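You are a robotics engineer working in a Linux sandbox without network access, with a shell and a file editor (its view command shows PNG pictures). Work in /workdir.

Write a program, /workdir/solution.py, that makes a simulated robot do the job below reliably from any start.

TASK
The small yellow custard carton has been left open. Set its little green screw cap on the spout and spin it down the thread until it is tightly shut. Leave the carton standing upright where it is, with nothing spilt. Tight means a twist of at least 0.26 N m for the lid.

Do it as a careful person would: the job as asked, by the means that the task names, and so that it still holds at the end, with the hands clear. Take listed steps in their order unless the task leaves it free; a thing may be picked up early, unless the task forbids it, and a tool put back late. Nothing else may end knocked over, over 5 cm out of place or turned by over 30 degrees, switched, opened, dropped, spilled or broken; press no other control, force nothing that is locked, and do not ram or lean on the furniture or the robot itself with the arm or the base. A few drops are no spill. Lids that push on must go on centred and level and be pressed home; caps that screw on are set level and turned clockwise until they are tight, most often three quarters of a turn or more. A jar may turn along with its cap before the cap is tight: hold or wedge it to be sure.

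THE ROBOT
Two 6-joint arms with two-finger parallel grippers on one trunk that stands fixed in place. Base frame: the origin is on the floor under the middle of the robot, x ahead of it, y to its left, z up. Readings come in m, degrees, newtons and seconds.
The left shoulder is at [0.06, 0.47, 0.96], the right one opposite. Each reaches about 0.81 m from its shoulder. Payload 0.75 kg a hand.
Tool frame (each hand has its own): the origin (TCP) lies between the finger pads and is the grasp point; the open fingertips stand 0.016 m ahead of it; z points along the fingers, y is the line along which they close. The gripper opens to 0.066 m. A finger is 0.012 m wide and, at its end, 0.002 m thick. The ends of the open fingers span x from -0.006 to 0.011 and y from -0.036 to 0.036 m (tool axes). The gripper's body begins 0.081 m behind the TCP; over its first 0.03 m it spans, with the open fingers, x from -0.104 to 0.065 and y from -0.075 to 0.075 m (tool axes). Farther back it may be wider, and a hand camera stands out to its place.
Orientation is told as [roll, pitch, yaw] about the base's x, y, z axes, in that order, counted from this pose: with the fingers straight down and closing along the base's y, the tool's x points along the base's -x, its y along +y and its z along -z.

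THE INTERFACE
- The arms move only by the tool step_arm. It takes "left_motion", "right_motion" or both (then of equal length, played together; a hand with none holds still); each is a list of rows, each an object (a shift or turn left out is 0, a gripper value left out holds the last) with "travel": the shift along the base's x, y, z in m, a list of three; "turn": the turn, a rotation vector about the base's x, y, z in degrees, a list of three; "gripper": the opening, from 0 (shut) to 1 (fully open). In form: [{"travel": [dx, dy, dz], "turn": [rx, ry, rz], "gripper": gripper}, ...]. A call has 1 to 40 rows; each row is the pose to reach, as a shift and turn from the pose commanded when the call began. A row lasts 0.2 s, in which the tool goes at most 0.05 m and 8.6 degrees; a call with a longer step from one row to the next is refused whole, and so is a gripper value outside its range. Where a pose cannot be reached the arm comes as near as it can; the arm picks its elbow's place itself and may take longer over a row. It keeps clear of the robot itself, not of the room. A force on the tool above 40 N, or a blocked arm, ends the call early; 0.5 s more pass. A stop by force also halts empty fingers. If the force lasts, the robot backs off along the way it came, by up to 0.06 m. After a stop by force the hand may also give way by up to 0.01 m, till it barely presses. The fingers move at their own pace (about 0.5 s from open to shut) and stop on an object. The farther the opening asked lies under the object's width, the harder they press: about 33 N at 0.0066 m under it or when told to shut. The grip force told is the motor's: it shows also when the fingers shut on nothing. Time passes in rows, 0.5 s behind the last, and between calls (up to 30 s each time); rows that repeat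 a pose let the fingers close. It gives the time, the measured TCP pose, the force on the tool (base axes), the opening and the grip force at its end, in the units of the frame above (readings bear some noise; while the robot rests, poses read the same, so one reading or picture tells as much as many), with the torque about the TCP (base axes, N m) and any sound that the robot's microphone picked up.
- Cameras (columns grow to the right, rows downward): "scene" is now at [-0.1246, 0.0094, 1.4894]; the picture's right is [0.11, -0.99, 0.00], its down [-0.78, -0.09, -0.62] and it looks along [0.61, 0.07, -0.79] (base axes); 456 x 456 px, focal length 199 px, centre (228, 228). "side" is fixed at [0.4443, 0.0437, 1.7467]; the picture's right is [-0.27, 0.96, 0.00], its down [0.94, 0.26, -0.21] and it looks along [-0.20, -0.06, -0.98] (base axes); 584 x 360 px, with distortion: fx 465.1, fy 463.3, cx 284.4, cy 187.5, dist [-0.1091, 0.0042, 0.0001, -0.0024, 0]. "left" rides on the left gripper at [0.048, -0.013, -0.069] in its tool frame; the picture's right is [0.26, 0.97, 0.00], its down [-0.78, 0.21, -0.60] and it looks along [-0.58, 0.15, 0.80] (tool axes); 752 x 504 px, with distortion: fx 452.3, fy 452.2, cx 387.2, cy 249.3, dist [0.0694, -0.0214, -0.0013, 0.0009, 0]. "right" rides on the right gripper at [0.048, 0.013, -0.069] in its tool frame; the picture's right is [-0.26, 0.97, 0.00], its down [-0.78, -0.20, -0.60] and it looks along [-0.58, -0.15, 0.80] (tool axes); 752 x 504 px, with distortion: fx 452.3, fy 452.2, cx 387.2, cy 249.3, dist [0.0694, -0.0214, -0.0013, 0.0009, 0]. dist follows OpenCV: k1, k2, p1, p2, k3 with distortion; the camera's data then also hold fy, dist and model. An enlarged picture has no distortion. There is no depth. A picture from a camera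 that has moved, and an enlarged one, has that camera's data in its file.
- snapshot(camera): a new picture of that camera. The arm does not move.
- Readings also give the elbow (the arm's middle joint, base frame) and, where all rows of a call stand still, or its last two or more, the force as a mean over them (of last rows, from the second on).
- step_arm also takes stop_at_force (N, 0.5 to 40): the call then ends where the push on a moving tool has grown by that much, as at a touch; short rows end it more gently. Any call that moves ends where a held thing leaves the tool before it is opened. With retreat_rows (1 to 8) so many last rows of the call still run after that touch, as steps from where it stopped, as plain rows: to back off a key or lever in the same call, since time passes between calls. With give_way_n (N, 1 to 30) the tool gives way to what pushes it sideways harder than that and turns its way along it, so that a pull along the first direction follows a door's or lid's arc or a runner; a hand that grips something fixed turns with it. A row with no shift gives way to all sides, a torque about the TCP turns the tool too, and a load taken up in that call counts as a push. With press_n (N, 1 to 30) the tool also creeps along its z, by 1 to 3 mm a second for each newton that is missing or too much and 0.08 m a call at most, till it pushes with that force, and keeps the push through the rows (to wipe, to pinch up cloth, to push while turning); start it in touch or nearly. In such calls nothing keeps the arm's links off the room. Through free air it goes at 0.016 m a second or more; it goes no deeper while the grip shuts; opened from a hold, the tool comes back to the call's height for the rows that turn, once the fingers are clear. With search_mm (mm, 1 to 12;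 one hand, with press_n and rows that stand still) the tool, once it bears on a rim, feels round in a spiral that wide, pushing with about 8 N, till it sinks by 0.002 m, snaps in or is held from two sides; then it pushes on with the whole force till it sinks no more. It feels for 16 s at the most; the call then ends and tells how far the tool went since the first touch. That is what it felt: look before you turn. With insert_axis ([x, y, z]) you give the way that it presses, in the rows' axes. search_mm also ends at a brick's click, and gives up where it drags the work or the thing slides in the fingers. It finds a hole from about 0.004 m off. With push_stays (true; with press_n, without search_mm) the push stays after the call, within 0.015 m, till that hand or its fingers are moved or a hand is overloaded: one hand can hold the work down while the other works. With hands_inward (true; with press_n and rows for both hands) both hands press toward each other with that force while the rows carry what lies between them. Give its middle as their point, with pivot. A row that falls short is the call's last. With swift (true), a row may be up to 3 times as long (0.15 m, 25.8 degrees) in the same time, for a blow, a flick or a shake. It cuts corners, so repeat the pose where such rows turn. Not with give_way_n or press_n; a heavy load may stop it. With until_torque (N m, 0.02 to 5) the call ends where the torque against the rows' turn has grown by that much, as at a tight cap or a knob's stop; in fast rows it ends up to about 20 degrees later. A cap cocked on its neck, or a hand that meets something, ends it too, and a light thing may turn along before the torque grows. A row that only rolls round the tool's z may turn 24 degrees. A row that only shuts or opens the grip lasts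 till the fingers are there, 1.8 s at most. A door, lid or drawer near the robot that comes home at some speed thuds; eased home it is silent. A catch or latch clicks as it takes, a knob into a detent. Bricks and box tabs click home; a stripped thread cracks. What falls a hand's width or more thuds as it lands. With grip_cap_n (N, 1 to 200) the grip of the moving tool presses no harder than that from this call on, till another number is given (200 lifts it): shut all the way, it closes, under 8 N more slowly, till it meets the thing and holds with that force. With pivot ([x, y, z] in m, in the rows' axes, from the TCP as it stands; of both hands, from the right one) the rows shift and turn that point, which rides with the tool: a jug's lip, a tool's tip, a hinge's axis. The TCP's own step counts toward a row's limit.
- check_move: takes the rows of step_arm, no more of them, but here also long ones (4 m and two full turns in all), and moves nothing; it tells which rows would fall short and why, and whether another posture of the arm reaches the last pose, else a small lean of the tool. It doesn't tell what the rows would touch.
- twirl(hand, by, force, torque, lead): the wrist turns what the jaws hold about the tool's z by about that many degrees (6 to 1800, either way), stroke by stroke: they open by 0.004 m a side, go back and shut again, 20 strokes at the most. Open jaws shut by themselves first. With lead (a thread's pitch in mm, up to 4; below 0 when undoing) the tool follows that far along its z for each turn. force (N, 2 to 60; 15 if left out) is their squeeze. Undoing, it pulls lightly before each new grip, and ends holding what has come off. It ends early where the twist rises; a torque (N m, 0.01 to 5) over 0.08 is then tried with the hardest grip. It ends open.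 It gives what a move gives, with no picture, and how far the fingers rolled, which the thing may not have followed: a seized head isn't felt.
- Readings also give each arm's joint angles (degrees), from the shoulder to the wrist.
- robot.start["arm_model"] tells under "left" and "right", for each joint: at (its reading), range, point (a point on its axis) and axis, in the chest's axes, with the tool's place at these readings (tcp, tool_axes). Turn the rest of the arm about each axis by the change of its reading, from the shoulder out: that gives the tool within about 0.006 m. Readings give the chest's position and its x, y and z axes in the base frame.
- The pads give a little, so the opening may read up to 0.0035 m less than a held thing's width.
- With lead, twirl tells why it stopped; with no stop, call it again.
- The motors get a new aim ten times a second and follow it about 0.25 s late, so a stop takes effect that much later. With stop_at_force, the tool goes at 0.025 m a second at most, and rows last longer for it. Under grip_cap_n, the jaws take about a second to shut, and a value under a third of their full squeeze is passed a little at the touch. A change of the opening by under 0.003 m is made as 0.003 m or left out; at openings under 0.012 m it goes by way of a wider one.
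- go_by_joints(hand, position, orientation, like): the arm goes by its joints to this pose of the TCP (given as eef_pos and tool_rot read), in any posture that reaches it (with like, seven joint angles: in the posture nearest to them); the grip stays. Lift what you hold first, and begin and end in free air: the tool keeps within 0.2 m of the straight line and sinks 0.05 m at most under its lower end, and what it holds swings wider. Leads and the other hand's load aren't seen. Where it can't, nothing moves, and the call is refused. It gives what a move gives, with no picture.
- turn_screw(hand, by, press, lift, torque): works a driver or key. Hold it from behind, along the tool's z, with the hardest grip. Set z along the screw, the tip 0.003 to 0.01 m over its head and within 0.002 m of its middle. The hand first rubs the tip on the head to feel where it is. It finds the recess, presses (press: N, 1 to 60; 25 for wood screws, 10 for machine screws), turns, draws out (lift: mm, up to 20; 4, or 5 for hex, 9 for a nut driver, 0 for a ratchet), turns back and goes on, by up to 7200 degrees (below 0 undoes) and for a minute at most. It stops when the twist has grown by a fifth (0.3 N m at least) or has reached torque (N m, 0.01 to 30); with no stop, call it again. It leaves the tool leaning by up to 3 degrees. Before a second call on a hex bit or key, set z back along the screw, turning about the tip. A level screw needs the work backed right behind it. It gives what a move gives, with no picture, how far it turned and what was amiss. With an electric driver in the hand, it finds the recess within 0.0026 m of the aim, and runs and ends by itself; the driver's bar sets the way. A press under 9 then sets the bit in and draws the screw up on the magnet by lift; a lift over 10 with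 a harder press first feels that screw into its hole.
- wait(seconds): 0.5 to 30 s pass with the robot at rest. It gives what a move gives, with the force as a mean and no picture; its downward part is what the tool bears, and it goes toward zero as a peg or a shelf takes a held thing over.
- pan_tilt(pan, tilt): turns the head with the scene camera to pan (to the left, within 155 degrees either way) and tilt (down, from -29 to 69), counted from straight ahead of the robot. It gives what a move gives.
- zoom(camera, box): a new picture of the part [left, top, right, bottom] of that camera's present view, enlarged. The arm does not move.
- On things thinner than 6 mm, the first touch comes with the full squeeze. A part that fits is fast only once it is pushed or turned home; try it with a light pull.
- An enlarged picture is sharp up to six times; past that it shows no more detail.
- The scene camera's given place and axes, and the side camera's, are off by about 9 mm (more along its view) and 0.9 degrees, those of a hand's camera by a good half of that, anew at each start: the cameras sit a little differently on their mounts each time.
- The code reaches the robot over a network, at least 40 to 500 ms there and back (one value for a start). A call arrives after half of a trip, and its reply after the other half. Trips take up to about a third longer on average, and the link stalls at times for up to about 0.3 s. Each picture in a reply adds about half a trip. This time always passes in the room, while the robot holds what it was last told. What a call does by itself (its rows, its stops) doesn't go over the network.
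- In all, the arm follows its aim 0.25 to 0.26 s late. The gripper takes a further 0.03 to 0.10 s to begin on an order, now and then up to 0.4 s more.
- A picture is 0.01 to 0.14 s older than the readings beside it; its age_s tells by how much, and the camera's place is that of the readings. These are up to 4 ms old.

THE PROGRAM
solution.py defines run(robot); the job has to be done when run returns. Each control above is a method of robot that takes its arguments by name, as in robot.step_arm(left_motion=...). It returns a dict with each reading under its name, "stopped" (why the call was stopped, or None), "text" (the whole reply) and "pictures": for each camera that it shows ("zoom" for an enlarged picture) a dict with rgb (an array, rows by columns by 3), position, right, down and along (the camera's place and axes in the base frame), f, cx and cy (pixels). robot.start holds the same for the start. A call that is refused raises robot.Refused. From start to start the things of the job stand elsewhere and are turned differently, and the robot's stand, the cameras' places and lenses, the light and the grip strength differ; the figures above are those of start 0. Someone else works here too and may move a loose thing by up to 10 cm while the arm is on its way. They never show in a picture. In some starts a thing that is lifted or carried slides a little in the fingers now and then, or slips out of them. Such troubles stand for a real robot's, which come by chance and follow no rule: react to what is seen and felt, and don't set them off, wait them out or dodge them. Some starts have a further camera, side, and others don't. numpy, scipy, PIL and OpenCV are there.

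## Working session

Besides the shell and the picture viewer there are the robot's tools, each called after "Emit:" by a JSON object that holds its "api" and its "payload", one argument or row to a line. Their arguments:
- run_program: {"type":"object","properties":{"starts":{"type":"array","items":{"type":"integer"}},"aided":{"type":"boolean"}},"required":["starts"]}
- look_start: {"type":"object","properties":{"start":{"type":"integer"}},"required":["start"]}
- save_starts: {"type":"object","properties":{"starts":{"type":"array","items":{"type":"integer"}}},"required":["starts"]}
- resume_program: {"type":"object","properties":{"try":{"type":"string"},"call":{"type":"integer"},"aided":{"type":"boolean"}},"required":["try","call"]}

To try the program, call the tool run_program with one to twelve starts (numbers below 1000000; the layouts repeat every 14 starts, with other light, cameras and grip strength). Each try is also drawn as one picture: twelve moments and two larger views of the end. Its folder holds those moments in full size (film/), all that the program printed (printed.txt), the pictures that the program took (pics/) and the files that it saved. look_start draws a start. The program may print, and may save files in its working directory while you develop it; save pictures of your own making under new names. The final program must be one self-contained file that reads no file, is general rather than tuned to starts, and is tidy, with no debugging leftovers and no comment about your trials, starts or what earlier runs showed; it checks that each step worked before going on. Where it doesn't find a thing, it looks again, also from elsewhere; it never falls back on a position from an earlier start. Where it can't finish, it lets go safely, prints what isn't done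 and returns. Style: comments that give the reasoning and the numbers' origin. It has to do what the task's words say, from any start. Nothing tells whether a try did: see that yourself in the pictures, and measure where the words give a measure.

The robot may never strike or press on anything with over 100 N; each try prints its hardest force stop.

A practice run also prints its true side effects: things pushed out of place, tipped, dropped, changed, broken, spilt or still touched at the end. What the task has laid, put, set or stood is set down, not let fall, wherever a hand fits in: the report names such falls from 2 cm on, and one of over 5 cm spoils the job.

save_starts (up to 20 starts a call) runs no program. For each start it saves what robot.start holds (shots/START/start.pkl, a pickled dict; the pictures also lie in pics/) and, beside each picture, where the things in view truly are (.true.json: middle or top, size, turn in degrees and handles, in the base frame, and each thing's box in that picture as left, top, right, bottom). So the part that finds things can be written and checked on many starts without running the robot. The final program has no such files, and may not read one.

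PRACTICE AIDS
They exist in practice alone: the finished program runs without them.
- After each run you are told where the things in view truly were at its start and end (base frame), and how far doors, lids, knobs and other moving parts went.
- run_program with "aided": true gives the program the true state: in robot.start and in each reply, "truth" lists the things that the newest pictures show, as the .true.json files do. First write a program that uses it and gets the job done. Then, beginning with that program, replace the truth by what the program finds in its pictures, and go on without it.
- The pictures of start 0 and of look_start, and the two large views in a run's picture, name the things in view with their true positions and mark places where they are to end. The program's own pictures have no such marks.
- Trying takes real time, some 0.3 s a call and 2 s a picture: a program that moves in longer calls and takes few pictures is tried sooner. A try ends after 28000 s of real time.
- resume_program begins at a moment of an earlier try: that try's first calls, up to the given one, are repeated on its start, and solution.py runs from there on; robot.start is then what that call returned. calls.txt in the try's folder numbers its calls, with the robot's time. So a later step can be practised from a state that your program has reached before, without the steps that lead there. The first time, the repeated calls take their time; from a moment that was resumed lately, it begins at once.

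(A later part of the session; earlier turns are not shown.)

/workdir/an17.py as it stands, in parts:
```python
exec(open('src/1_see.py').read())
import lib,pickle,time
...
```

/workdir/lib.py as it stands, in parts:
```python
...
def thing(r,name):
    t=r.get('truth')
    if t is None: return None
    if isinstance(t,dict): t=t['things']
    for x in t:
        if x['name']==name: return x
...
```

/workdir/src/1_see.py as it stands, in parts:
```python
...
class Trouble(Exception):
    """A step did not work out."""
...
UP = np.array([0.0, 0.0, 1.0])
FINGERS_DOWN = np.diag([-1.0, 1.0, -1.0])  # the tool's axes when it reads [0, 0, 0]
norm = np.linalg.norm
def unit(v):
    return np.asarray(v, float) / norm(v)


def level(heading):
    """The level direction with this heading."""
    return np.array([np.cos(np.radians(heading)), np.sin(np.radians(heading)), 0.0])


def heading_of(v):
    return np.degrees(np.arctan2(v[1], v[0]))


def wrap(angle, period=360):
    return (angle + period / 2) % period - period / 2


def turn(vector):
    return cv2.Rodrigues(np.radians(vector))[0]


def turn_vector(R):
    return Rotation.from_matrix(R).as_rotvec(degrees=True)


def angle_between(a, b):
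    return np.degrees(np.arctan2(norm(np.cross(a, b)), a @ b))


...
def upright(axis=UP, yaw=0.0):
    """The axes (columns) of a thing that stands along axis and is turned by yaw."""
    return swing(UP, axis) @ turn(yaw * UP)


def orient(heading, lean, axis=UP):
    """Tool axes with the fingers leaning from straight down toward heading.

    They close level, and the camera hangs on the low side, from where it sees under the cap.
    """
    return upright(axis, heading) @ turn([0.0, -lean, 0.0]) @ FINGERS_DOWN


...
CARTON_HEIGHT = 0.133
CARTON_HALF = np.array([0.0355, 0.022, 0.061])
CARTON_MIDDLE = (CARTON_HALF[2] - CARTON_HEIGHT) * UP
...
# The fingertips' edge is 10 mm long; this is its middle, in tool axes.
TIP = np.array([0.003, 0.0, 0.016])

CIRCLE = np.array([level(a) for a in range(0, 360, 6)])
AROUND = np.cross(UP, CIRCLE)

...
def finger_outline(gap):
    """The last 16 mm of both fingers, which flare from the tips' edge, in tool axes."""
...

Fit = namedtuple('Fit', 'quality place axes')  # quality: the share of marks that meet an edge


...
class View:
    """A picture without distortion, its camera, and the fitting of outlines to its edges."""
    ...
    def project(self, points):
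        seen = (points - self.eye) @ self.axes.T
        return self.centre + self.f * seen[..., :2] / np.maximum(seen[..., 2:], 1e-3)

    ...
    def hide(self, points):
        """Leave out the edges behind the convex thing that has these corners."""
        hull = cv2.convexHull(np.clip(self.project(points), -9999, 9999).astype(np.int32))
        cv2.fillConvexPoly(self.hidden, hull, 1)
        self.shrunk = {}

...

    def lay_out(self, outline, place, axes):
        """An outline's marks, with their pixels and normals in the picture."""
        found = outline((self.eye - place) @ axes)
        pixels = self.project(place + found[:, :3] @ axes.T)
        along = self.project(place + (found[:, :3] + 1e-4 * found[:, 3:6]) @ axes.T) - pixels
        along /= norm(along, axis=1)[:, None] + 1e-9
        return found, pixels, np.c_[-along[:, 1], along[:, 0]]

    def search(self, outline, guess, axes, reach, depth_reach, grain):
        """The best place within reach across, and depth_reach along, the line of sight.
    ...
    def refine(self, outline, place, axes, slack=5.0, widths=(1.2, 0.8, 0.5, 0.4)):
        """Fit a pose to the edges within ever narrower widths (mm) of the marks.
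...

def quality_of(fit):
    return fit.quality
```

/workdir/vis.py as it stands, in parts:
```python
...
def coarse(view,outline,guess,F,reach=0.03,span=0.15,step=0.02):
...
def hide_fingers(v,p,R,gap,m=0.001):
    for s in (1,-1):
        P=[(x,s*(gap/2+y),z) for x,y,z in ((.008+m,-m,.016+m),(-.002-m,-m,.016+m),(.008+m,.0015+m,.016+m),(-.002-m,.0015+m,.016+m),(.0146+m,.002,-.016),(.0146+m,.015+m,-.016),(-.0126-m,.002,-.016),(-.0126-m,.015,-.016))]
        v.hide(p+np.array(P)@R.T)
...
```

View /workdir/v/a.png

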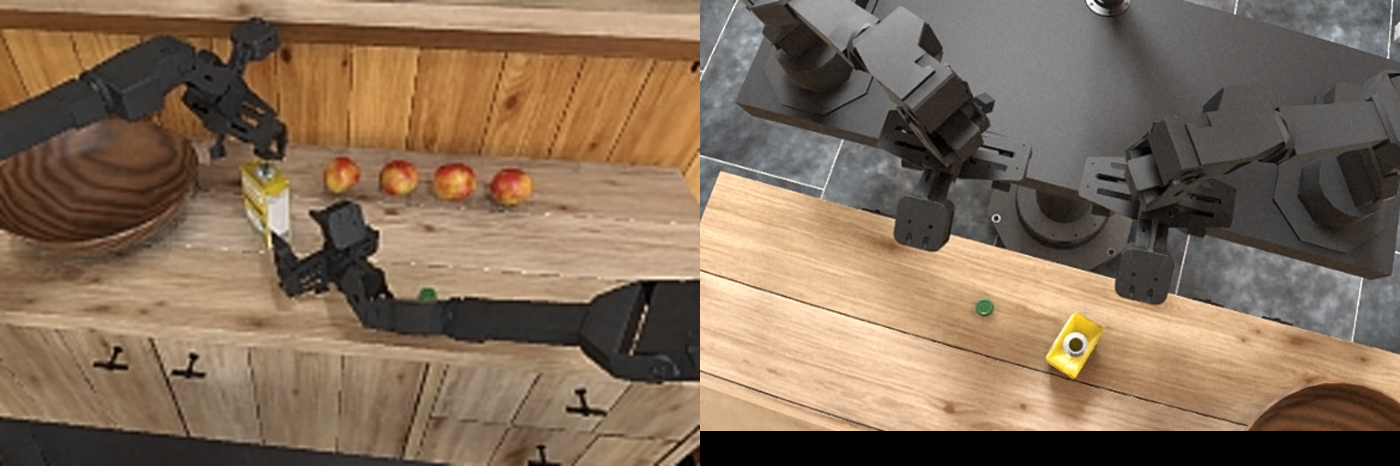

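```bash
cd /workdir; for n in 010 011 012; do echo == $n; sed -n '4,40p' runs/${n}_start7/solution.py | cut -c1-260; cut -c1-210 runs/${n}_start7/printed.txt | tail -22; done
```

```text
== 010
def run(robot):
    robot=Logged(robot)
    A=Arm(robot,'left'); B=Arm(robot,'right')
    c=np.array(thing(robot.start,'lid')['centre']); c[2]=0.89
    sp=np.array(thing(robot.start,'custard carton')['centre']); sp[2]=1.023
    B.go(np.array((0.35,-0.3,1.1)),orient(45,30))
    hc,hn=pick(A,c,radial('left',c)+35,25)
    hd=radial('left',sp)
    sp,sn,hc,hn=place(A,sp,hc,hn,hd+35,25)
    A.raw([{}]*6,press_n=3,insert_axis=(-sn).tolist()); A.brief('pressed'); both(A,sp,sn,hc,hn,0)
    c=A.p+A.R@hc; R=A.R
    Ri=turn(-60*sn)@R; A.follow([(c-turn(-a*sn)@R@hc,turn(-a*sn)@R) for a in range(4,61,4)],force=-sn*4); A.brief('turn'); both(A,sp,sn,hc,hn,0)
    A.free=False; A.grip(0.65); A.free=True; A.brief('open')
    A.go(A.p+[0,0,0.02]); 
    p,R=grasp_pose(c+sn*0.012,sn,hd+100,0); A.go(p,R)
    for back in (0.005,0):
        c,n,q,_=locate(A.look(),cap_outline,c,sn,0.02,0.1); print('cap',c*1e3,n[:2]*57.3,q)
        p,R=grasp_pose(c,n,hd+100,0); A.exact(p+n*back+R[:,0]*0.002,R,tol=1,ztol=1)
    A.grip(0); A.brief('shut')
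    c,n,q,_=locate(A.look(),held,c,n,0.005,0.06); hc=(c-A.p)@A.R; print('held',hc*1e3,n@A.R*57.3,q)
    pickle.dump((c,n,hc,A.off,robot.start),open('/workdir/state9.pkl','wb'))
   err [ 0.2 -0.5  2.5] [-0.7 -0.1  0.1]
cap [418.4   6.9 886.3] [-0.3 -3.2] 0.875
   err [-0.5  1.   0.9][-0.5  0.7 -0.1] [-0.2 -0.   0.1]
shut t 16.5 [414.7   8.3 906. ] [-19.5  24.2   3.2] F [2.6, -4.2, 0.0] tau [ 0.  -0.6  0.4  0.1 -0.   0. ] roll 0.04 gap 0.0261 29.3 stop None []
cap [419.2   7.5 886.6] [-0.4 -3. ] 0.9 in tool [ 3.9 -0.3 19.6] [-24.   -0.1 -52. ]
      truth lid [410   1 896] yaw 90 tilt 0 cus [393 188 956] yaw -1 tilt 0
up t 20.6 [ 378.9   14.3 1077.1] [-19.1  24.6   3. ] F [-1.6, 5.1, -10.1] tau [ 0.5 -3.5 -2.5  0.1  0.4 -0. ] roll -0.03 gap 0.0261 29.5 stop None []
   err [-0.5 -1.  -2. ] [ 0.3 -0.  -0.3]
   sp [ 400.1  195.7 1019.9] [ 1.4 -2.4] 0.81 cap-sp [-8.7 -7.3] 19.36 [-0.6  1.2] 0.80 lid [ 385  181 1047] yaw 102 tilt 2 cus [393 188 956] yaw -1 tilt 0
   sp [ 400.4  194.9 1020.2] [ 1.5 -2.5] 0.88 cap-sp [-1.7 -1.3] 7.38 [0.6 0.3] 0.77 lid [ 392  187 1036] yaw 103 tilt 1 cus [393 188 956] yaw -1 tilt 0
   sp [ 400.3  194.6 1020.2] [ 1.7 -2.4] 0.83 cap-sp [-0.1 -0.2] 3.81 [-1.1  0.1] 0.82 lid [ 393  188 1032] yaw 103 tilt 1 cus [393 188 956] yaw -1 tilt 0
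pressed [ 396.7  194.  1035. ] [-6.6 25.3  1.7] [-0.2  1.9  4.2  0.  -0.6] 0.08 0.0261 lid [ 393  188 1024] yaw 102 tilt 1 cus [393 187 957] yaw -2 tilt 1 
   sp [ 401.1  194.1 1020.4] [ 0.4 -1.8] 0.89 cap-sp [0.1 0. ] -4.75 [-0.2 -0.5] 0.92 lid [ 393  188 1024] yaw 102 tilt 1 cus [393 187 957] yaw -2 tilt 1
turn [ 398.1  198.9 1032.6] [-63.7  23.3  -4.3] [-0.8  1.5 -2.6  0.2  0.4] -0.01 0.0261 lid [ 397  193 1025] yaw 44 tilt 3 cus [394 192 958] yaw -21 tilt 3 
   sp [ 398.7  195.5 1018.7] [ 4.7 -0.7] 0.70 cap-sp [-0.  0.] -5.17 [ 0.1 -1. ] 0.88 lid [ 397  193 1025] yaw 44 tilt 3 cus [394 192 958] yaw -21 tilt 3
open [ 398.3  198.5 1032.7] [-63.8  23.5  -4.4] [-0.2  0.6  1.8  0.1 -0.4] 0.04 0.0432 lid [ 390  190 1024] yaw 44 tilt 0 cus [390 190 956] yaw -22 tilt 0 
cap [ 391.   183.8 1043.4] [18.3 -2.9] 0.09722222222222222
   err [ 1.7  0.1 -0.7][ 1.7  0.1 -0.4][-0.7  1.1  0.2][-0.9  1.   0.9][ 0.9 -0.4 -2.8][-0.1  0.2 -1.5] [ 0.2  0.4 -0. ]
cap [ 397.2  188.8 1033.4] [-21.2  -9.6] 0.3472222222222222
   err [-1.2  0.7  5.3][-0.9 -0.8 -1.5][-0.8 -1.1  0. ][-0.5 -1.6 -1. ][ 0.4  0.6 -0.2] [-0.   0.1  0.3]
shut [ 391.9  188.1 1050.4] [ 62.6  19.4 -14.4] [-0.   0.6  0.9 -0.1 -0.4] -0.00 0.0 lid [ 390  190 1024] yaw 44 tilt 0 cus [390 190 956] yaw -22 tilt 0 
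held [ 3.1  5.6 15.4] [  8.    3.3 -56.6] 0.25
== 011
def run(robot):
    robot=Logged(robot)
    _,_,_,off,st=pickle.load(open('/workdir/state10.pkl','rb'))
    A=Arm(robot,'left',st); A.off=off; sn=unit([0.025,-0.04,1]); c=np.array([.395,.195,1.015])
    hd=radial('left',c)
    def regrip(c,head):
        A.go(A.p+[0,0,0.02]); p,R=grasp_pose(c+sn*0.012,sn,head,0); A.go(p,R)
        n=sn
        for back in (0.005,0):
            c,n,q,_=locate(A.look(),cap_outline,c,n,0.02,0.15); print('cap',c*1e3,n[:2]*57.3,q)
            p,R=grasp_pose(c,n,head,0); A.exact(p+n*back+R[:,0]*0.002,R,tol=0.8,ztol=1)
        A.grip(0); A.brief('shut')
        c,n,q,_=locate(A.look(),held,c,n,0.005,0.06); hc=(c-A.p)@A.R; print('held',hc*1e3,n@A.R*57.3,q)
        return c,n,hc
    c,n,hc=regrip(c,hd+90); R=A.R
    for i in range(1,10):
        Ri=turn(-20*i*n)@R; A.go(c-Ri@hc,Ri,force=-n*8); A.brief('turn')
    A.free=False; A.grip(0.65); A.free=True; A.brief('open')
    c,n,hc=regrip(c,hd+90)
    pickle.dump((c,n,hc,A.off,st),open('/workdir/state11.pkl','wb'))
  File "<frozen runpy>", line 88, in _run_code
  File "solution.py", line 22, in run
    c,n,hc=regrip(c,hd+90)
           ~~~~~~^^^^^^^^^
  File "solution.py", line 10, in regrip
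    A.go(A.p+[0,0,0.02]); p,R=grasp_pose(c+sn*0.012,sn,head,0); A.go(p,R)
                                                                ~~~~^^^^^
  File "/workdir/proto.py", line 33, in go
    s.follow([(s.p+d*i/n,turn(w*i/n)@s.R) for i in range(1,n+1)],**k); s.err=(s.p-p)*1e3
    ~~~~~~~~^^^^^^^^^^^^^^^^^^^^^^^^^^^^^^^^^^^^^^^^^^^^^^^^^^^^^^^^^
  File "/workdir/proto.py", line 28, in follow
    r=s.robot.step_arm(**{s.h+'_motion':rows+rows[-1:]*hold},**k); s.take(r,ref+e if small and not r['stopped'] and 'press_n' not in k else None)
  File "/workdir/lib.py", line 54, in g
    r=f(**k); s._put(name,k,r); return r
           ~~~~~~~~~~~~^^
Refused: the rows must be a list of 1 to 40 entries
== 012
def run(robot):
    robot=Logged(robot)
    _,_,_,off,st=pickle.load(open('/workdir/state10.pkl','rb'))
    A=Arm(robot,'left',st); A.off=off; n=unit([0.002,-0.05,1]); c=np.array([.392,.2,1.0145]); head=75
    A.go(A.p+[0,0,0.02]); p,R=grasp_pose(c+n*0.012,n,head,0); A.go(p,R)
    for back in (0.005,0.0,0):
        c2,n2,d=capped(A,c,n)
        if n2@n>0.998: c,n=c2,n2
        p,R=grasp_pose(c,n,head,0); A.exact(p+n*back+R[:,0]*0.0035,R,tol=0.6,ztol=1)
    A.grip(0); A.brief('shut')
    p,R=A.p,A.R; a=0; z=R[:,2]
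    for N,steps in ((5,[10]*3+[5]*5),(12,[5]*5),(20,[5]*5),(28,[5]*6)):
        for s in steps:
            a+=s; A.go(p,turn(a*z)@R,force=-n*N,hold=4,a=3); l,k=thing(A.r,'lid'),thing(A.r,'custard carton')
            print(N,a,A.p*1e3,headtilt(A.R),'F',np.array(A.r['left_wrist_force']),'%.2f'%A.tau[5],'rel',l['yaw']-k['yaw'],'carton',k['yaw'],k['tilt'],A.r['stopped'] or '')
    A.free=False; A.grip(0.65); A.free=True; A.brief('open'); capped(A,c,n); A.go(A.p+[0,0,.04])
5 40 [ 374.8  181.4 1044.1] [140.7   6.8  -6.1] F [-0.4  0.8  4.7] 0.03 rel -107.0 carton -29.0 0 
5 45 [ 373.1  180.  1043.7] [140.3   6.8  -6.3] F [ 4.1 -3.3  6.5] 0.05 rel -107.0 carton -29.0 0 
5 50 [ 372.5  179.5 1043.5] [140.2   6.9  -6.3] F [ 3.7 -3.   7.4] 0.04 rel -107.0 carton -29.0 0 
5 55 [ 371.2  178.1 1041. ] [140.    6.9  -6.3] F [ 5.  -4.3  7.3] -0.04 rel -107.0 carton -29.0 0 
12 60 [ 370.4  177.8 1040.4] [139.9   7.1  -6.3] F [-2.3  2.4  1. ] -0.05 rel -107.0 carton -29.0 0 
12 65 [ 369.6  177.9 1037.2] [139.7   7.4  -6.3] F [ 4.1 -2.4  7.5] 0.00 rel -107.0 carton -29.0 0 
12 70 [ 369.1  177.2 1034.9] [139.6   7.7  -6.4] F [-4.7  6.1 -0.2] -0.05 rel -107.0 carton -29.0 0 
12 75 [ 368.   176.  1034.2] [139.4   7.8  -6.4] F [ 3.4 -2.6  6.8] -0.02 rel -107.0 carton -29.0 0 
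12 80 [ 367.9  175.9 1030.9] [139.4   8.2  -6.4] F [-2.7  4.2  1.2] 0.01 rel -107.0 carton -29.0 0 
20 85 [ 365.6  174.7 1023.4] [139.    9.3  -6.6] F [ 3.2 -1.7  6.9] -0.02 rel -107.0 carton -29.0 0 
20 90 [ 365.   173.1 1017.5] [138.8  10.1  -6.7] F [-2.7  3.2  0.3] -0.05 rel -107.0 carton -29.0 0 
20 95 [ 363.4  172.2 1015.4] [138.6  10.3  -6.7] F [ 3.1 -3.   6.9] 0.02 rel -107.0 carton -29.0 0 
20 100 [ 363.4  172.  1013.1] [138.6  10.6  -6.8] F [ 1.4 -0.4  4.8] -0.00 rel -107.0 carton -29.0 0 
20 105 [ 362.3  170.8 1011.5] [138.3  10.8  -6.8] F [ 2.5 -1.8  5.3] -0.01 rel -107.0 carton -29.0 0 
28 110 [ 361.2  169.5 1002.6] [138.1  11.8  -6.9] F [ 2.5 -2.9  6.8] -0.01 rel -107.0 carton -29.0 0 
28 115 [359.3 169.9 998.4] [137.9  12.4  -6.8] F [ 2.7 -2.6  7.6] -0.03 rel -107.0 carton -29.0 0 
28 120 [358.4 169.1 996. ] [137.7  12.7  -6.8] F [ 3.4 -2.5  7.1] -0.04 rel -107.0 carton -29.0 0 
28 125 [357.1 168.9 991.8] [137.6  13.2  -6.9] F [0.7 0.  4.8] 0.02 rel -107.0 carton -29.0 0 
28 130 [356.2 168.8 989.4] [137.5  13.7  -6.9] F [ 2.4 -2.   6.2] -0.07 rel -107.0 carton -29.0 0 
28 135 [355.6 168.  985.8] [137.4  14.   -7. ] F [ 2.5 -1.9  6.7] -0.06 rel -107.0 carton -29.0 0 
open [354.1 167.4 986.5] [137.3  14.3  -7. ] [ 0.  -0.2 -2.1  0.   0.3] -0.01 0.0426 lid [ 396  207 1023] yaw -136 tilt 7 cus [392 200 958] yaw -29 tilt 7 
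    capped [ 406.1  201.2 1011. ] [ 0.7 -3.5] depth -1.00 q 0.00 in tool [  8.8 -63.  -20. ] [-11.3  -4.7]
```

```bash
cd /workdir; python3 - <<'E'
s=open('src/1_see.py').read()
s=s.replace('''    def lay_out(self, outline, place, axes):''','''    def hide_fingers(self, place, axes, gap):
        corners = np.array([(x, gap / 2 + y, z) for xs, ys, z in FINGER_HULL for x in xs for y in ys])
        for side in (1, -1):
            self.hide(place + corners * [1, side, 1] @ axes.T)

    def lay_out(self, outline, place, axes):''')
s=s.replace('''TIP = np.array([0.003, 0.0, 0.016])
''','''TIP = np.array([0.003, 0.0, 0.016])
# A finger's span in x, and in y from its pad, at two places along z; 0.5 mm is added all round.
FINGER_HULL = (((-0.0025, 0.0085), (-0.0005, 0.002), 0.0165), ((-0.013, 0.015), (0.002, 0.0155), -0.016))
''')
s=s.replace('''Fit = namedtuple('Fit', 'quality place axes')  # quality: the share of marks that meet an edge
''','''class Fit(namedtuple('Fit', 'quality place axes')):
    """A thing's pose. Its quality is the share of the outline's marks that meet an edge."""

    @property
    def axis(self):
        return self.axes[:, 2]

    @property
    def yaw(self):
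        return heading_of(self.axes[:, 0])


def quality_of(fit):
    return fit.quality
''')
s=s[:s.rindex('\n\ndef quality_of(fit):')]
open('src/1_see.py','w').write(s)
E
cat > src/2_arm.py <<'E'


# ---------------------------------------------------------------- arms

JOINTS = [0, 1, 3, 4, 5, 6]  # the third of the seven readings belongs to a fixed joint
UPPER_ARM, FOREARM, WRIST = 0.306, 0.300, 0.200  # link lengths in the arm model
# The joints are springs with dry friction. From the readings of slow free moves: the degrees
# that a joint trails its aim per N m, and the N m that friction takes forward and backward.
GIVE = np.radians([0.25, 0.45, 0.25, 1.4, 0.7, 0.0])
FRICTION = np.array([[0.43, 1.8, 1.5, 0.09, 0.37, 0.0], [-0.43, -3.3, -2.0, -0.09, -0.37, 0.0]])
FULL_GAP = 0.066
CLOSE_UP = np.array([400, 268])  # pixels of a hand's picture that hold the cap and the carton's top


def line(start, end, step, turn_step):
    """Poses from start (left out) to end, at most step and turn_step apart."""
    shift, turned = end[0] - start[0], turn_vector(end[1] @ start[1].T)
    count = int(np.ceil(max(norm(shift) / step, norm(turned) / turn_step, 1)))
    return [(start[0] + shift * s, turn(turned * s) @ start[1])
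            for s in np.arange(1, count + 1) / count]


def box_about(pixel, size, whole):
    corner = np.clip(pixel - size / 2, 0, whole - size).astype(int)
    return [*corner.tolist(), *(corner + size).tolist()]


class Arm:
    """An arm with its camera. Its readings are some millimetres and degrees off, but camera
    and fingers are off alike, so what it sees from close by is where it has to go."""

    def __init__(self, robot, hand):
        self.robot, self.hand, self.side = robot, hand, 1 if hand == 'left' else -1
        model, chest = robot.start['arm_model'][hand], np.array(robot.start['chest position'])
        self.zero_angles = np.radians(model['at'])[JOINTS]
        self.zero_place = chest + model['tcp']
        self.zero_axes = Rotation.from_matrix(np.transpose(model['tool_axes'])).as_matrix()
        self.pivots = chest + np.array(model['point'])[JOINTS]
        self.hinges = [unit(model['axis'][joint]) for joint in JOINTS]
        self.shoulder = self.pivots[1]
        self.other = self.mount = None
        self.camera_error = np.zeros(3)
        self.sense(robot.start)
        self.aim = self.angles + self.efforts * GIVE

    @property
    def pose(self):
        return self.place, self.axes

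    def forward(self, angles):
        """The tool's place and axes at these joint angles, and its Jacobian."""
        R, shift, hinges, pivots = np.eye(3), np.zeros(3), [], []
        for hinge, pivot, angle in zip(self.hinges, self.pivots, angles - self.zero_angles):
            hinges.append(R @ hinge)
            pivots.append(R @ pivot + shift)
            joint = turn(hinge * np.degrees(angle))
            shift, R = shift + R @ (pivot - joint @ pivot), R @ joint
        place = R @ self.zero_place + shift
        jacobian = np.c_[np.cross(hinges, place - np.array(pivots)), hinges].T
        return place, R @ self.zero_axes, jacobian

    def inverse(self, place, axes, angles):
        for _ in range(50):
            at, R, jacobian = self.forward(angles)
            miss = np.r_[place - at, np.radians(turn_vector(axes @ R.T))]
            if np.abs(miss).max() < 1e-6:
                break
            step = np.linalg.solve(jacobian.T @ jacobian + 1e-6 * np.eye(6), jacobian.T @ miss)
            angles = angles + step * min(1, 0.3 / np.abs(step).max())
        return angles

    def sense(self, reply):
        def reading(name):
            return np.array(reply[f'{self.hand}_{name}'], float)

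        self.place, self.gap = reading('eef_pos'), float(reading('finger_gap'))
        self.axes = Rotation.from_euler('xyz', reading('tool_rot'), degrees=True).as_matrix() @ FINGERS_DOWN
        self.angles = self.inverse(*self.pose, np.radians(reading('joint angles'))[JOINTS])
        # The force told comes from the arm's three motors and the torque from the wrist's three.
        jacobian, force = self.forward(self.angles)[2], reading('wrist_force')
        load = np.r_[force, np.cross(-WRIST * self.axes[:, 2], force)]
        self.efforts = -np.r_[(jacobian.T @ load)[:3], (jacobian[3:].T @ reading('wrist_torque'))[3:]]

    def call(self, control, aim=None, **arguments):
        """Run a control that moves this arm, and keep track of the joint angles it aims at."""
        reply = control(**arguments)
        self.sense(reply)
        self.other.sense(reply)
        felt = self.angles + self.efforts * GIVE
        self.aim = felt if aim is None or reply['stopped'] else aim + 0.4 * (felt - aim)
        if reply['stopped']:
            raise Trouble(f"the {self.hand} arm was stopped: {reply['stopped']}")

    def step(self, rows, aim=None, **options):
        self.call(self.robot.step_arm, aim, **{f'{self.hand}_motion': rows}, **options)

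    def follow(self, path, opening=None, push=None, rest=1, **options):
        """Go through these poses, aiming each joint ahead by its friction and its share of push (N).

        Without a push, a joint that sticks keeps the effort that it has built up that way.
        """
        angles = goal = self.angles
        built_up, friction = self.aim - self.angles, np.zeros(6)
        aims = [self.forward(self.aim)[:2]]
        for pose in path:
            angles = self.inverse(*pose, angles)
            moves = np.abs(angles - goal) > np.radians(0.06)  # about 0.5 mm at the tool
            friction = np.where(moves, np.where(angles > goal, *FRICTION), friction)
            goal, lead = np.where(moves, angles, goal), friction * GIVE
            if push is None:
                lead = np.where(built_up * np.sign(lead) > np.abs(lead), built_up, lead) * (lead != 0)
            else:
                lead = lead + GIVE * (self.forward(angles)[2][:3].T @ push)
            aims += line(aims[-1], self.forward(goal + lead)[:2], 0.045, 8.0)
        grip = {} if opening is None else {'gripper': opening}
        rows = [{'travel': (place - aims[0][0]).tolist(),
                 'turn': turn_vector(axes @ aims[0][1].T).tolist(), **grip}
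                for place, axes in aims[1:] + aims[-1:] * rest]
        # Over a long way the model's small errors add up, and the felt aim is the better one.
        short = np.abs(goal - self.angles).max() < 0.1
        self.step(rows, goal + lead if short else None, **options)

    def move(self, place, axes, step=0.025, opening=None):
        path = line(self.pose, (place, axes), step, 5.0)
        for first in range(0, len(path), 28):
            self.follow(path[first:first + 28], opening)
        if norm(place - self.place) > 0.025 or norm(turn_vector(axes @ self.axes.T)) > 8:
            raise Trouble(f'the {self.hand} arm fell short of its goal')

    def settle(self, place, axes, tolerance, step=0.008):
        """Move, and go on correcting what friction leaves."""
        for _ in range(6):
            self.move(place, axes, step)
            if norm((place - self.place) * [1, 1, 0.75]) < tolerance:
                return

    def grip(self, opening, force=200):
        """Work the fingers where the hand is, taking all strain out of the arm."""
        self.follow([self.pose], opening, rest=5, grip_cap_n=force)

    def press(self, direction):
        """Creep along direction, by 2 cm at the most, until the hand bears on something lightly."""
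        self.step([{}] * 6, press_n=3, insert_axis=direction.tolist())

    def go_by_joints(self, place, axes):
        """Go to a pose for which the wrist may have to bend the other way, sparing the forearm
        a half turn."""
        angles = wrap(np.degrees(self.inverse(place, axes, self.angles)))
        if abs(angles[3]) > 90:
            angles = wrap(angles * [1, 1, 1, 1, -1, 1] + [0, 0, 0, 180, 0, 180])
        orientation = Rotation.from_matrix(axes @ FINGERS_DOWN).as_euler('xyz', degrees=True)
        self.call(self.robot.go_by_joints, hand=self.hand, position=place.tolist(),
                  orientation=orientation.tolist(), like=np.insert(angles, 2, 0).tolist())

    def snapshot(self):
        picture = self.robot.snapshot(camera=self.hand)['pictures'][self.hand]
        view = View(picture, -self.axes @ self.camera_error)
        view.hide_fingers(*self.pose, self.gap)
        return view

    def look(self, point):
        """An enlarged view about this point."""
        pixel = self.mount.project((point - self.place) @ self.axes)
        box = box_about(pixel, CLOSE_UP, self.mount.size)
        view = View(self.robot.zoom(camera=self.hand, box=box)['pictures']['zoom'],
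                    -self.axes @ self.camera_error)
        view.hide_fingers(*self.pose, self.gap)
        return view

    def calibrate(self):
        """Find how the camera really sits, from where it sees the open fingertips."""
        view = View(self.robot.snapshot(camera=self.hand)['pictures'][self.hand])
        outline = finger_outline(self.gap)
        rough = view.search(outline, *self.pose, 0.016, 0.016, 0.4)
        fingers = view.refine(outline, rough.place, rough.axes, slack=0.01)
        if fingers.quality < 0.75:
            return False
        self.camera_error = (fingers.place - self.place) @ self.axes
        view.eye, view.axes = (view.eye - self.place) @ self.axes, view.axes @ self.axes
        self.mount = view
        return True
E
cat > src/3_plan.py <<'E'


# ---------------------------------------------------------------- planning

COUNTER = 0.89  # height of the counter's top
RIM_HEIGHT = COUNTER + CARTON_HEIGHT
TRAVEL_HEIGHT = RIM_HEIGHT + 0.055  # here a leaning hand and its cap pass 3 cm over the spout
# Boxes (middle, half sizes, axes) to keep out of: the shelf overhead, the row of things under it.
FURNITURE = [(np.array([0.75, 0.0, 1.32]), np.array([0.2, 1.0, 0.1]), np.eye(3)),
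             (np.array([0.82, 0.0, COUNTER]), np.array([0.2, 1.0, 0.085]), np.eye(3))]
# The hand as balls (x, y, z, radius): its rail, bracket, camera and wrist, and one finger.
HAND_BALLS = np.array([(0, y, -0.092, 0.026) for y in (-0.052, -0.026, 0, 0.026, 0.052)]
                      + [(-0.045, 0, -0.105, 0.024), (-0.078, 0, -0.11, 0.032), (0.055, 0, -0.078, 0.032),
                         (0, 0, -0.14, 0.04), (0, 0, -0.2, 0.04)])
FINGER_BALLS = np.array([(0.003, 0.002, 0.01, 0.007), (0.002, 0.005, -0.004, 0.011),
                         (0, 0.009, -0.025, 0.016), (0, 0.015, -0.055, 0.024)])
CAP_OPENING = 0.7  # leaves 1 cm on either side of the cap
STANDOFF = 0.05  # backed off this far, the camera sees a thing that is 2 cm from where it should be
# Room is the least margin that a pose leaves. AMPLE covers the head camera's error.
AMPLE, TIGHT_ROOM = 0.03, 0.012

Grasp = namedtuple('Grasp', 'room heading lean')
Stroke = namedtuple('Stroke', 'first last lean')


def standing(place, yaw=0.0):
    return Fit(1.0, np.asarray(place, float), upright(UP, yaw))


def cap_grasp(cap, heading, lean, rise=0.0):
    """The tool's pose astride the cap, the fingertips' lowest corner 2 mm over its rim.

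    The tips reach a little past its axis, which puts its wall in the middle of the pads.
    """
    axes = orient(heading, lean, cap.axis)
    tip = upright(cap.axis) @ (0.001 * level(heading) + (0.002 + 0.005 * np.sin(np.radians(lean)) + rise) * UP)
    return cap.place + tip - axes @ TIP, axes


def carton_grasp(carton, heading, back=0.0):
    """The tool's pose astride the carton's width, all but level, 3 cm under its top.

    That is as high as the fingers fit under the other hand, and the camera clears the counter.
    """
    axes = orient(heading, 88, carton.axis)
    return carton.place - 0.033 * carton.axis - axes @ [0, 0, 0.024 + back], axes


def backed_off(pose, distance=STANDOFF):
    return pose[0] - distance * pose[1][:, 2], pose[1]


def balls(pose, opening=CAP_OPENING):
    finger = FINGER_BALLS + [0, opening * FULL_GAP / 2, 0, 0]
    found = np.r_[HAND_BALLS, finger, finger * [1, -1, 1, 1]]
    return np.c_[pose[0] + found[:, :3] @ pose[1].T, found[:, 3]]


def room(arm, poses, carton=None, other_hand=None):
    """The least margin of these poses: to things, to the ends of reach, to a straight wrist."""
    boxes = list(FURNITURE)
    if carton:
        boxes.append((carton.place + CARTON_MIDDLE, CARTON_HALF + [0.002, 0.002, 0.011], carton.axes))
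    margins = []
    for place, axes in poses:
        out = place - WRIST * axes[:, 2] - arm.shoulder
        span = norm(out)
        cosine = (span ** 2 + FOREARM ** 2 - UPPER_ARM ** 2) / (2 * span * FOREARM)
        slope = np.arcsin(out[2] / span) - np.arccos(min(cosine, 1.0))
        bend = angle_between(np.cos(slope) * level(heading_of(out)) + np.sin(slope) * UP, axes[:, 2])
        # Within 2.5 cm of full stretch, or 8 degrees of a straight wrist, small moves get coarse.
        margins += [2 * (0.582 - span), span - 0.2, 0.002 * (bend - 6)]
        hand = balls((place, axes))
        for middle, half, box_axes in boxes:
            outside = np.maximum(np.abs((hand[:, :3] - middle) @ box_axes) - half, 0)
            margins.append((norm(outside, axis=1) - hand[:, 3]).min())
        if other_hand is not None:
            apart = norm(hand[:, None, :3] - other_hand[:, :3], axis=2)
            margins.append((apart - hand[:, 3:] - other_hand[:, 3]).min())
    return min(margins)


def headings(arm, place, step):
    """The headings from which an arm may come at a place, the straightest first."""
    return heading_of(place - arm.shoulder) + np.array(sorted(range(-90, 91, step), key=abs))


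def plan_grasp(arm, cap, lean, carton=None):
    """The straightest way to hold the cap at this place that leaves ample room, or else the most."""
    best = Grasp(-1.0, 0.0, lean)
    for heading in headings(arm, cap.place, 10):
        pose = cap_grasp(cap, heading, lean)
        near = backed_off(pose)
        above = np.r_[near[0][:2], max(near[0][2], TRAVEL_HEIGHT)], near[1]
        found = min(room(arm, [pose, near] + line(near, above, 0.04, 90), carton), AMPLE)
        if found > best.room:
            best = Grasp(found, heading, lean)
        if found == AMPLE:
            break
    return best


def plan_carry(arms, cap, goal, carton):
    """The arm and grasp that take the cap to the goal with the most room, and that room.

    The cap keeps its lean in the fingers. Under 30 degrees the camera sees too little of its
    wall; over 45 the camera would touch the counter.
    """
    def obstacle(thing):
        return carton if thing.place[2] < RIM_HEIGHT - 0.03 else None

    plans = []
    for arm in sorted(arms, key=lambda arm: norm(goal.place - arm.shoulder)):
        for lean in (35, 40, 30, 45):
            pick, put = (plan_grasp(arm, thing, lean, obstacle(thing)) for thing in (cap, goal))
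            plans.append((min(pick.room, put.room), arm, pick))
            if plans[-1][0] == AMPLE:
                return plans[-1]
    return max(plans, key=lambda plan: plan[0])


def plan_stroke(arm, cap, other_hand=None):
    """The longest clockwise arc about the capped spout, up to 70 degrees, at a low lean."""
    fan = np.sort(headings(arm, cap.place, 5))[::-1]
    best, best_score = None, 0.0
    for lean in (35, 45, 55, 65):
        rooms = [room(arm, [cap_grasp(cap, heading, lean, rise) for rise in (0, 0.015)], None, other_hand)
                 for heading in fan]
        for first in range(len(fan)):
            for last in range(first + 6, min(first + 15, len(fan))):
                least = min(*rooms[first:last + 1], AMPLE)
                skew = abs(fan[first] + fan[last] - fan[0] - fan[-1]) / 2
                score = fan[first] - fan[last] + 1500 * least - 0.7 * (lean - 35) - 0.05 * skew
                if least >= TIGHT_ROOM and score > best_score:
                    best, best_score = Stroke(fan[first], fan[last], lean), score
    return best


def plan_hold(holder, turner, carton):
    """The heading from which the holder can take the carton and leave room for strokes, or None.

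    The fingers span only the carton's width; they square it up if it is 10 degrees askew.
    """
    straight = heading_of(carton.place - holder.shoulder)
    along = wrap(carton.yaw - straight, 180)
    for askew in (0, 5, 10):
        heading = straight + along - np.sign(along) * askew
        poses = [carton_grasp(carton, heading, back) for back in (0, 0.06, 0.12)]
        if room(holder, poses) >= TIGHT_ROOM:
            stroke = plan_stroke(turner, carton, balls(poses[0], 1.0))
            if stroke and stroke.first - stroke.last >= 45:
                return heading
    return None
E
cat > t_plan.py <<'E'
import pickle,time
exec(open('src/1_see.py').read()+open('src/2_arm.py').read()+open('src/3_plan.py').read())
class R: start=pickle.load(open('shots/0/start.pkl','rb'))
L,Rr=Arm(R,'left'),Arm(R,'right')
LAY=[(.43,.09,-17,.41,-.05),(.527,-.032,173,.46,-.05),(.439,.1,89,.41,-.05),(.453,.124,-63,.41,-.1),(.473,.087,-82,.41,-.05),(.437,.167,127,.41,-.1),(.485,.07,-48,.41,-.05),(.393,.188,-1,.41,0),(.426,.192,-173,.41,-.1),(.544,.113,-82,.41,.05),(.448,.122,57,.46,0),(.408,.185,-4,.41,0),(.405,.054,-16,.41,-.05),(.528,.161,40,.41,-.1)]
if __name__=='__main__':
  for i,(x,y,yaw,cx,cy) in enumerate(LAY):
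    t=time.time(); k=standing([x,y,RIM_HEIGHT],yaw); c=standing([cx,cy,COUNTER])
    rm,arm,g=plan_carry([L,Rr],c,k,k); put=plan_grasp(arm,k,g.lean)
    T,H=sorted([L,Rr],key=lambda a:norm(k.place-a.shoulder)); s=plan_stroke(T,k); t1=time.time()-t
    hs=[plan_hold(H,T,standing(k.place,y)) for y in range(0,180,10)]
    h=plan_hold(H,T,k)
    print(i,'%.3f'%rm,arm.hand,'pick %.0f lean %d put %.0f'%(g.heading,g.lean,put.heading),'stroke %.0f %.0f %d'%s,''.join('.' if h is None else 'H' for h in hs),yaw%180,h and (round(h),np.round(plan_stroke(T,k,balls(carton_grasp(k,h),1)))),'%.1f %.1f'%(t1,time.time()-t))
E
python3 t_plan.py
```

```text
0 0.030 left pick -16 lean 45 put -46 stroke -11 -81 35 HHHHHHHHHHHHH..... 163 None 0.1 1.0
1 0.029 right pick 6 lean 45 put 43 stroke 63 3 55 ........HHHHHHHHHH 173 None 0.2 1.5
2 0.030 left pick -26 lean 45 put -44 stroke -9 -79 35 HHHHHHHHHHHH...... 89 (89, array([ -9., -79.,  35.])) 0.1 1.0
3 0.030 left pick -58 lean 45 put -41 stroke -6 -76 35 .HHHHHHHHHHH...... 117 None 0.1 0.8
4 0.030 left pick -36 lean 35 put -43 stroke -8 -78 35 HHHHHHHHHHHH...... 98 (98, array([ -8., -78.,  35.])) 0.1 1.0
5 0.030 left pick -58 lean 45 put -39 stroke -4 -74 35 ..HHHHHHHHH....... 127 None 0.1 0.7
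6 0.030 left pick -46 lean 35 put -43 stroke -8 -78 35 HHHHHHHHHHHH...... 132 None 0.1 0.9
7 0.030 left pick -53 lean 35 put -40 stroke -5 -75 35 ..HHHHHHHHHH...... 179 None 0.1 0.7
8 0.030 left pick -58 lean 45 put -37 stroke -2 -72 35 ...HHHHHHHH....... 7 None 0.1 0.6
9 0.026 left pick -70 lean 45 put 4 stroke 19 -51 55 ..HHHHHHHH........ 98 None 0.2 0.7
10 0.014 left pick -10 lean 45 put -42 stroke -7 -77 35 .HHHHHHHHHHH...... 57 (57, array([-17., -87.,  35.])) 0.2 1.0
11 0.030 left pick -53 lean 35 put -39 stroke -4 -74 35 ..HHHHHHHHH....... 176 None 0.1 0.7
12 0.030 right pick 50 lean 35 put 57 stroke -15 -85 35 HHHHHHHHHHHHH....H 164 (-6, array([ -55., -120.,   35.])) 0.1 1.2
13 0.030 left pick -58 lean 45 put -33 stroke 32 -38 45 ...HHHHHH......... 40 (40, array([-23., -88.,  55.])) 0.1 0.7
```

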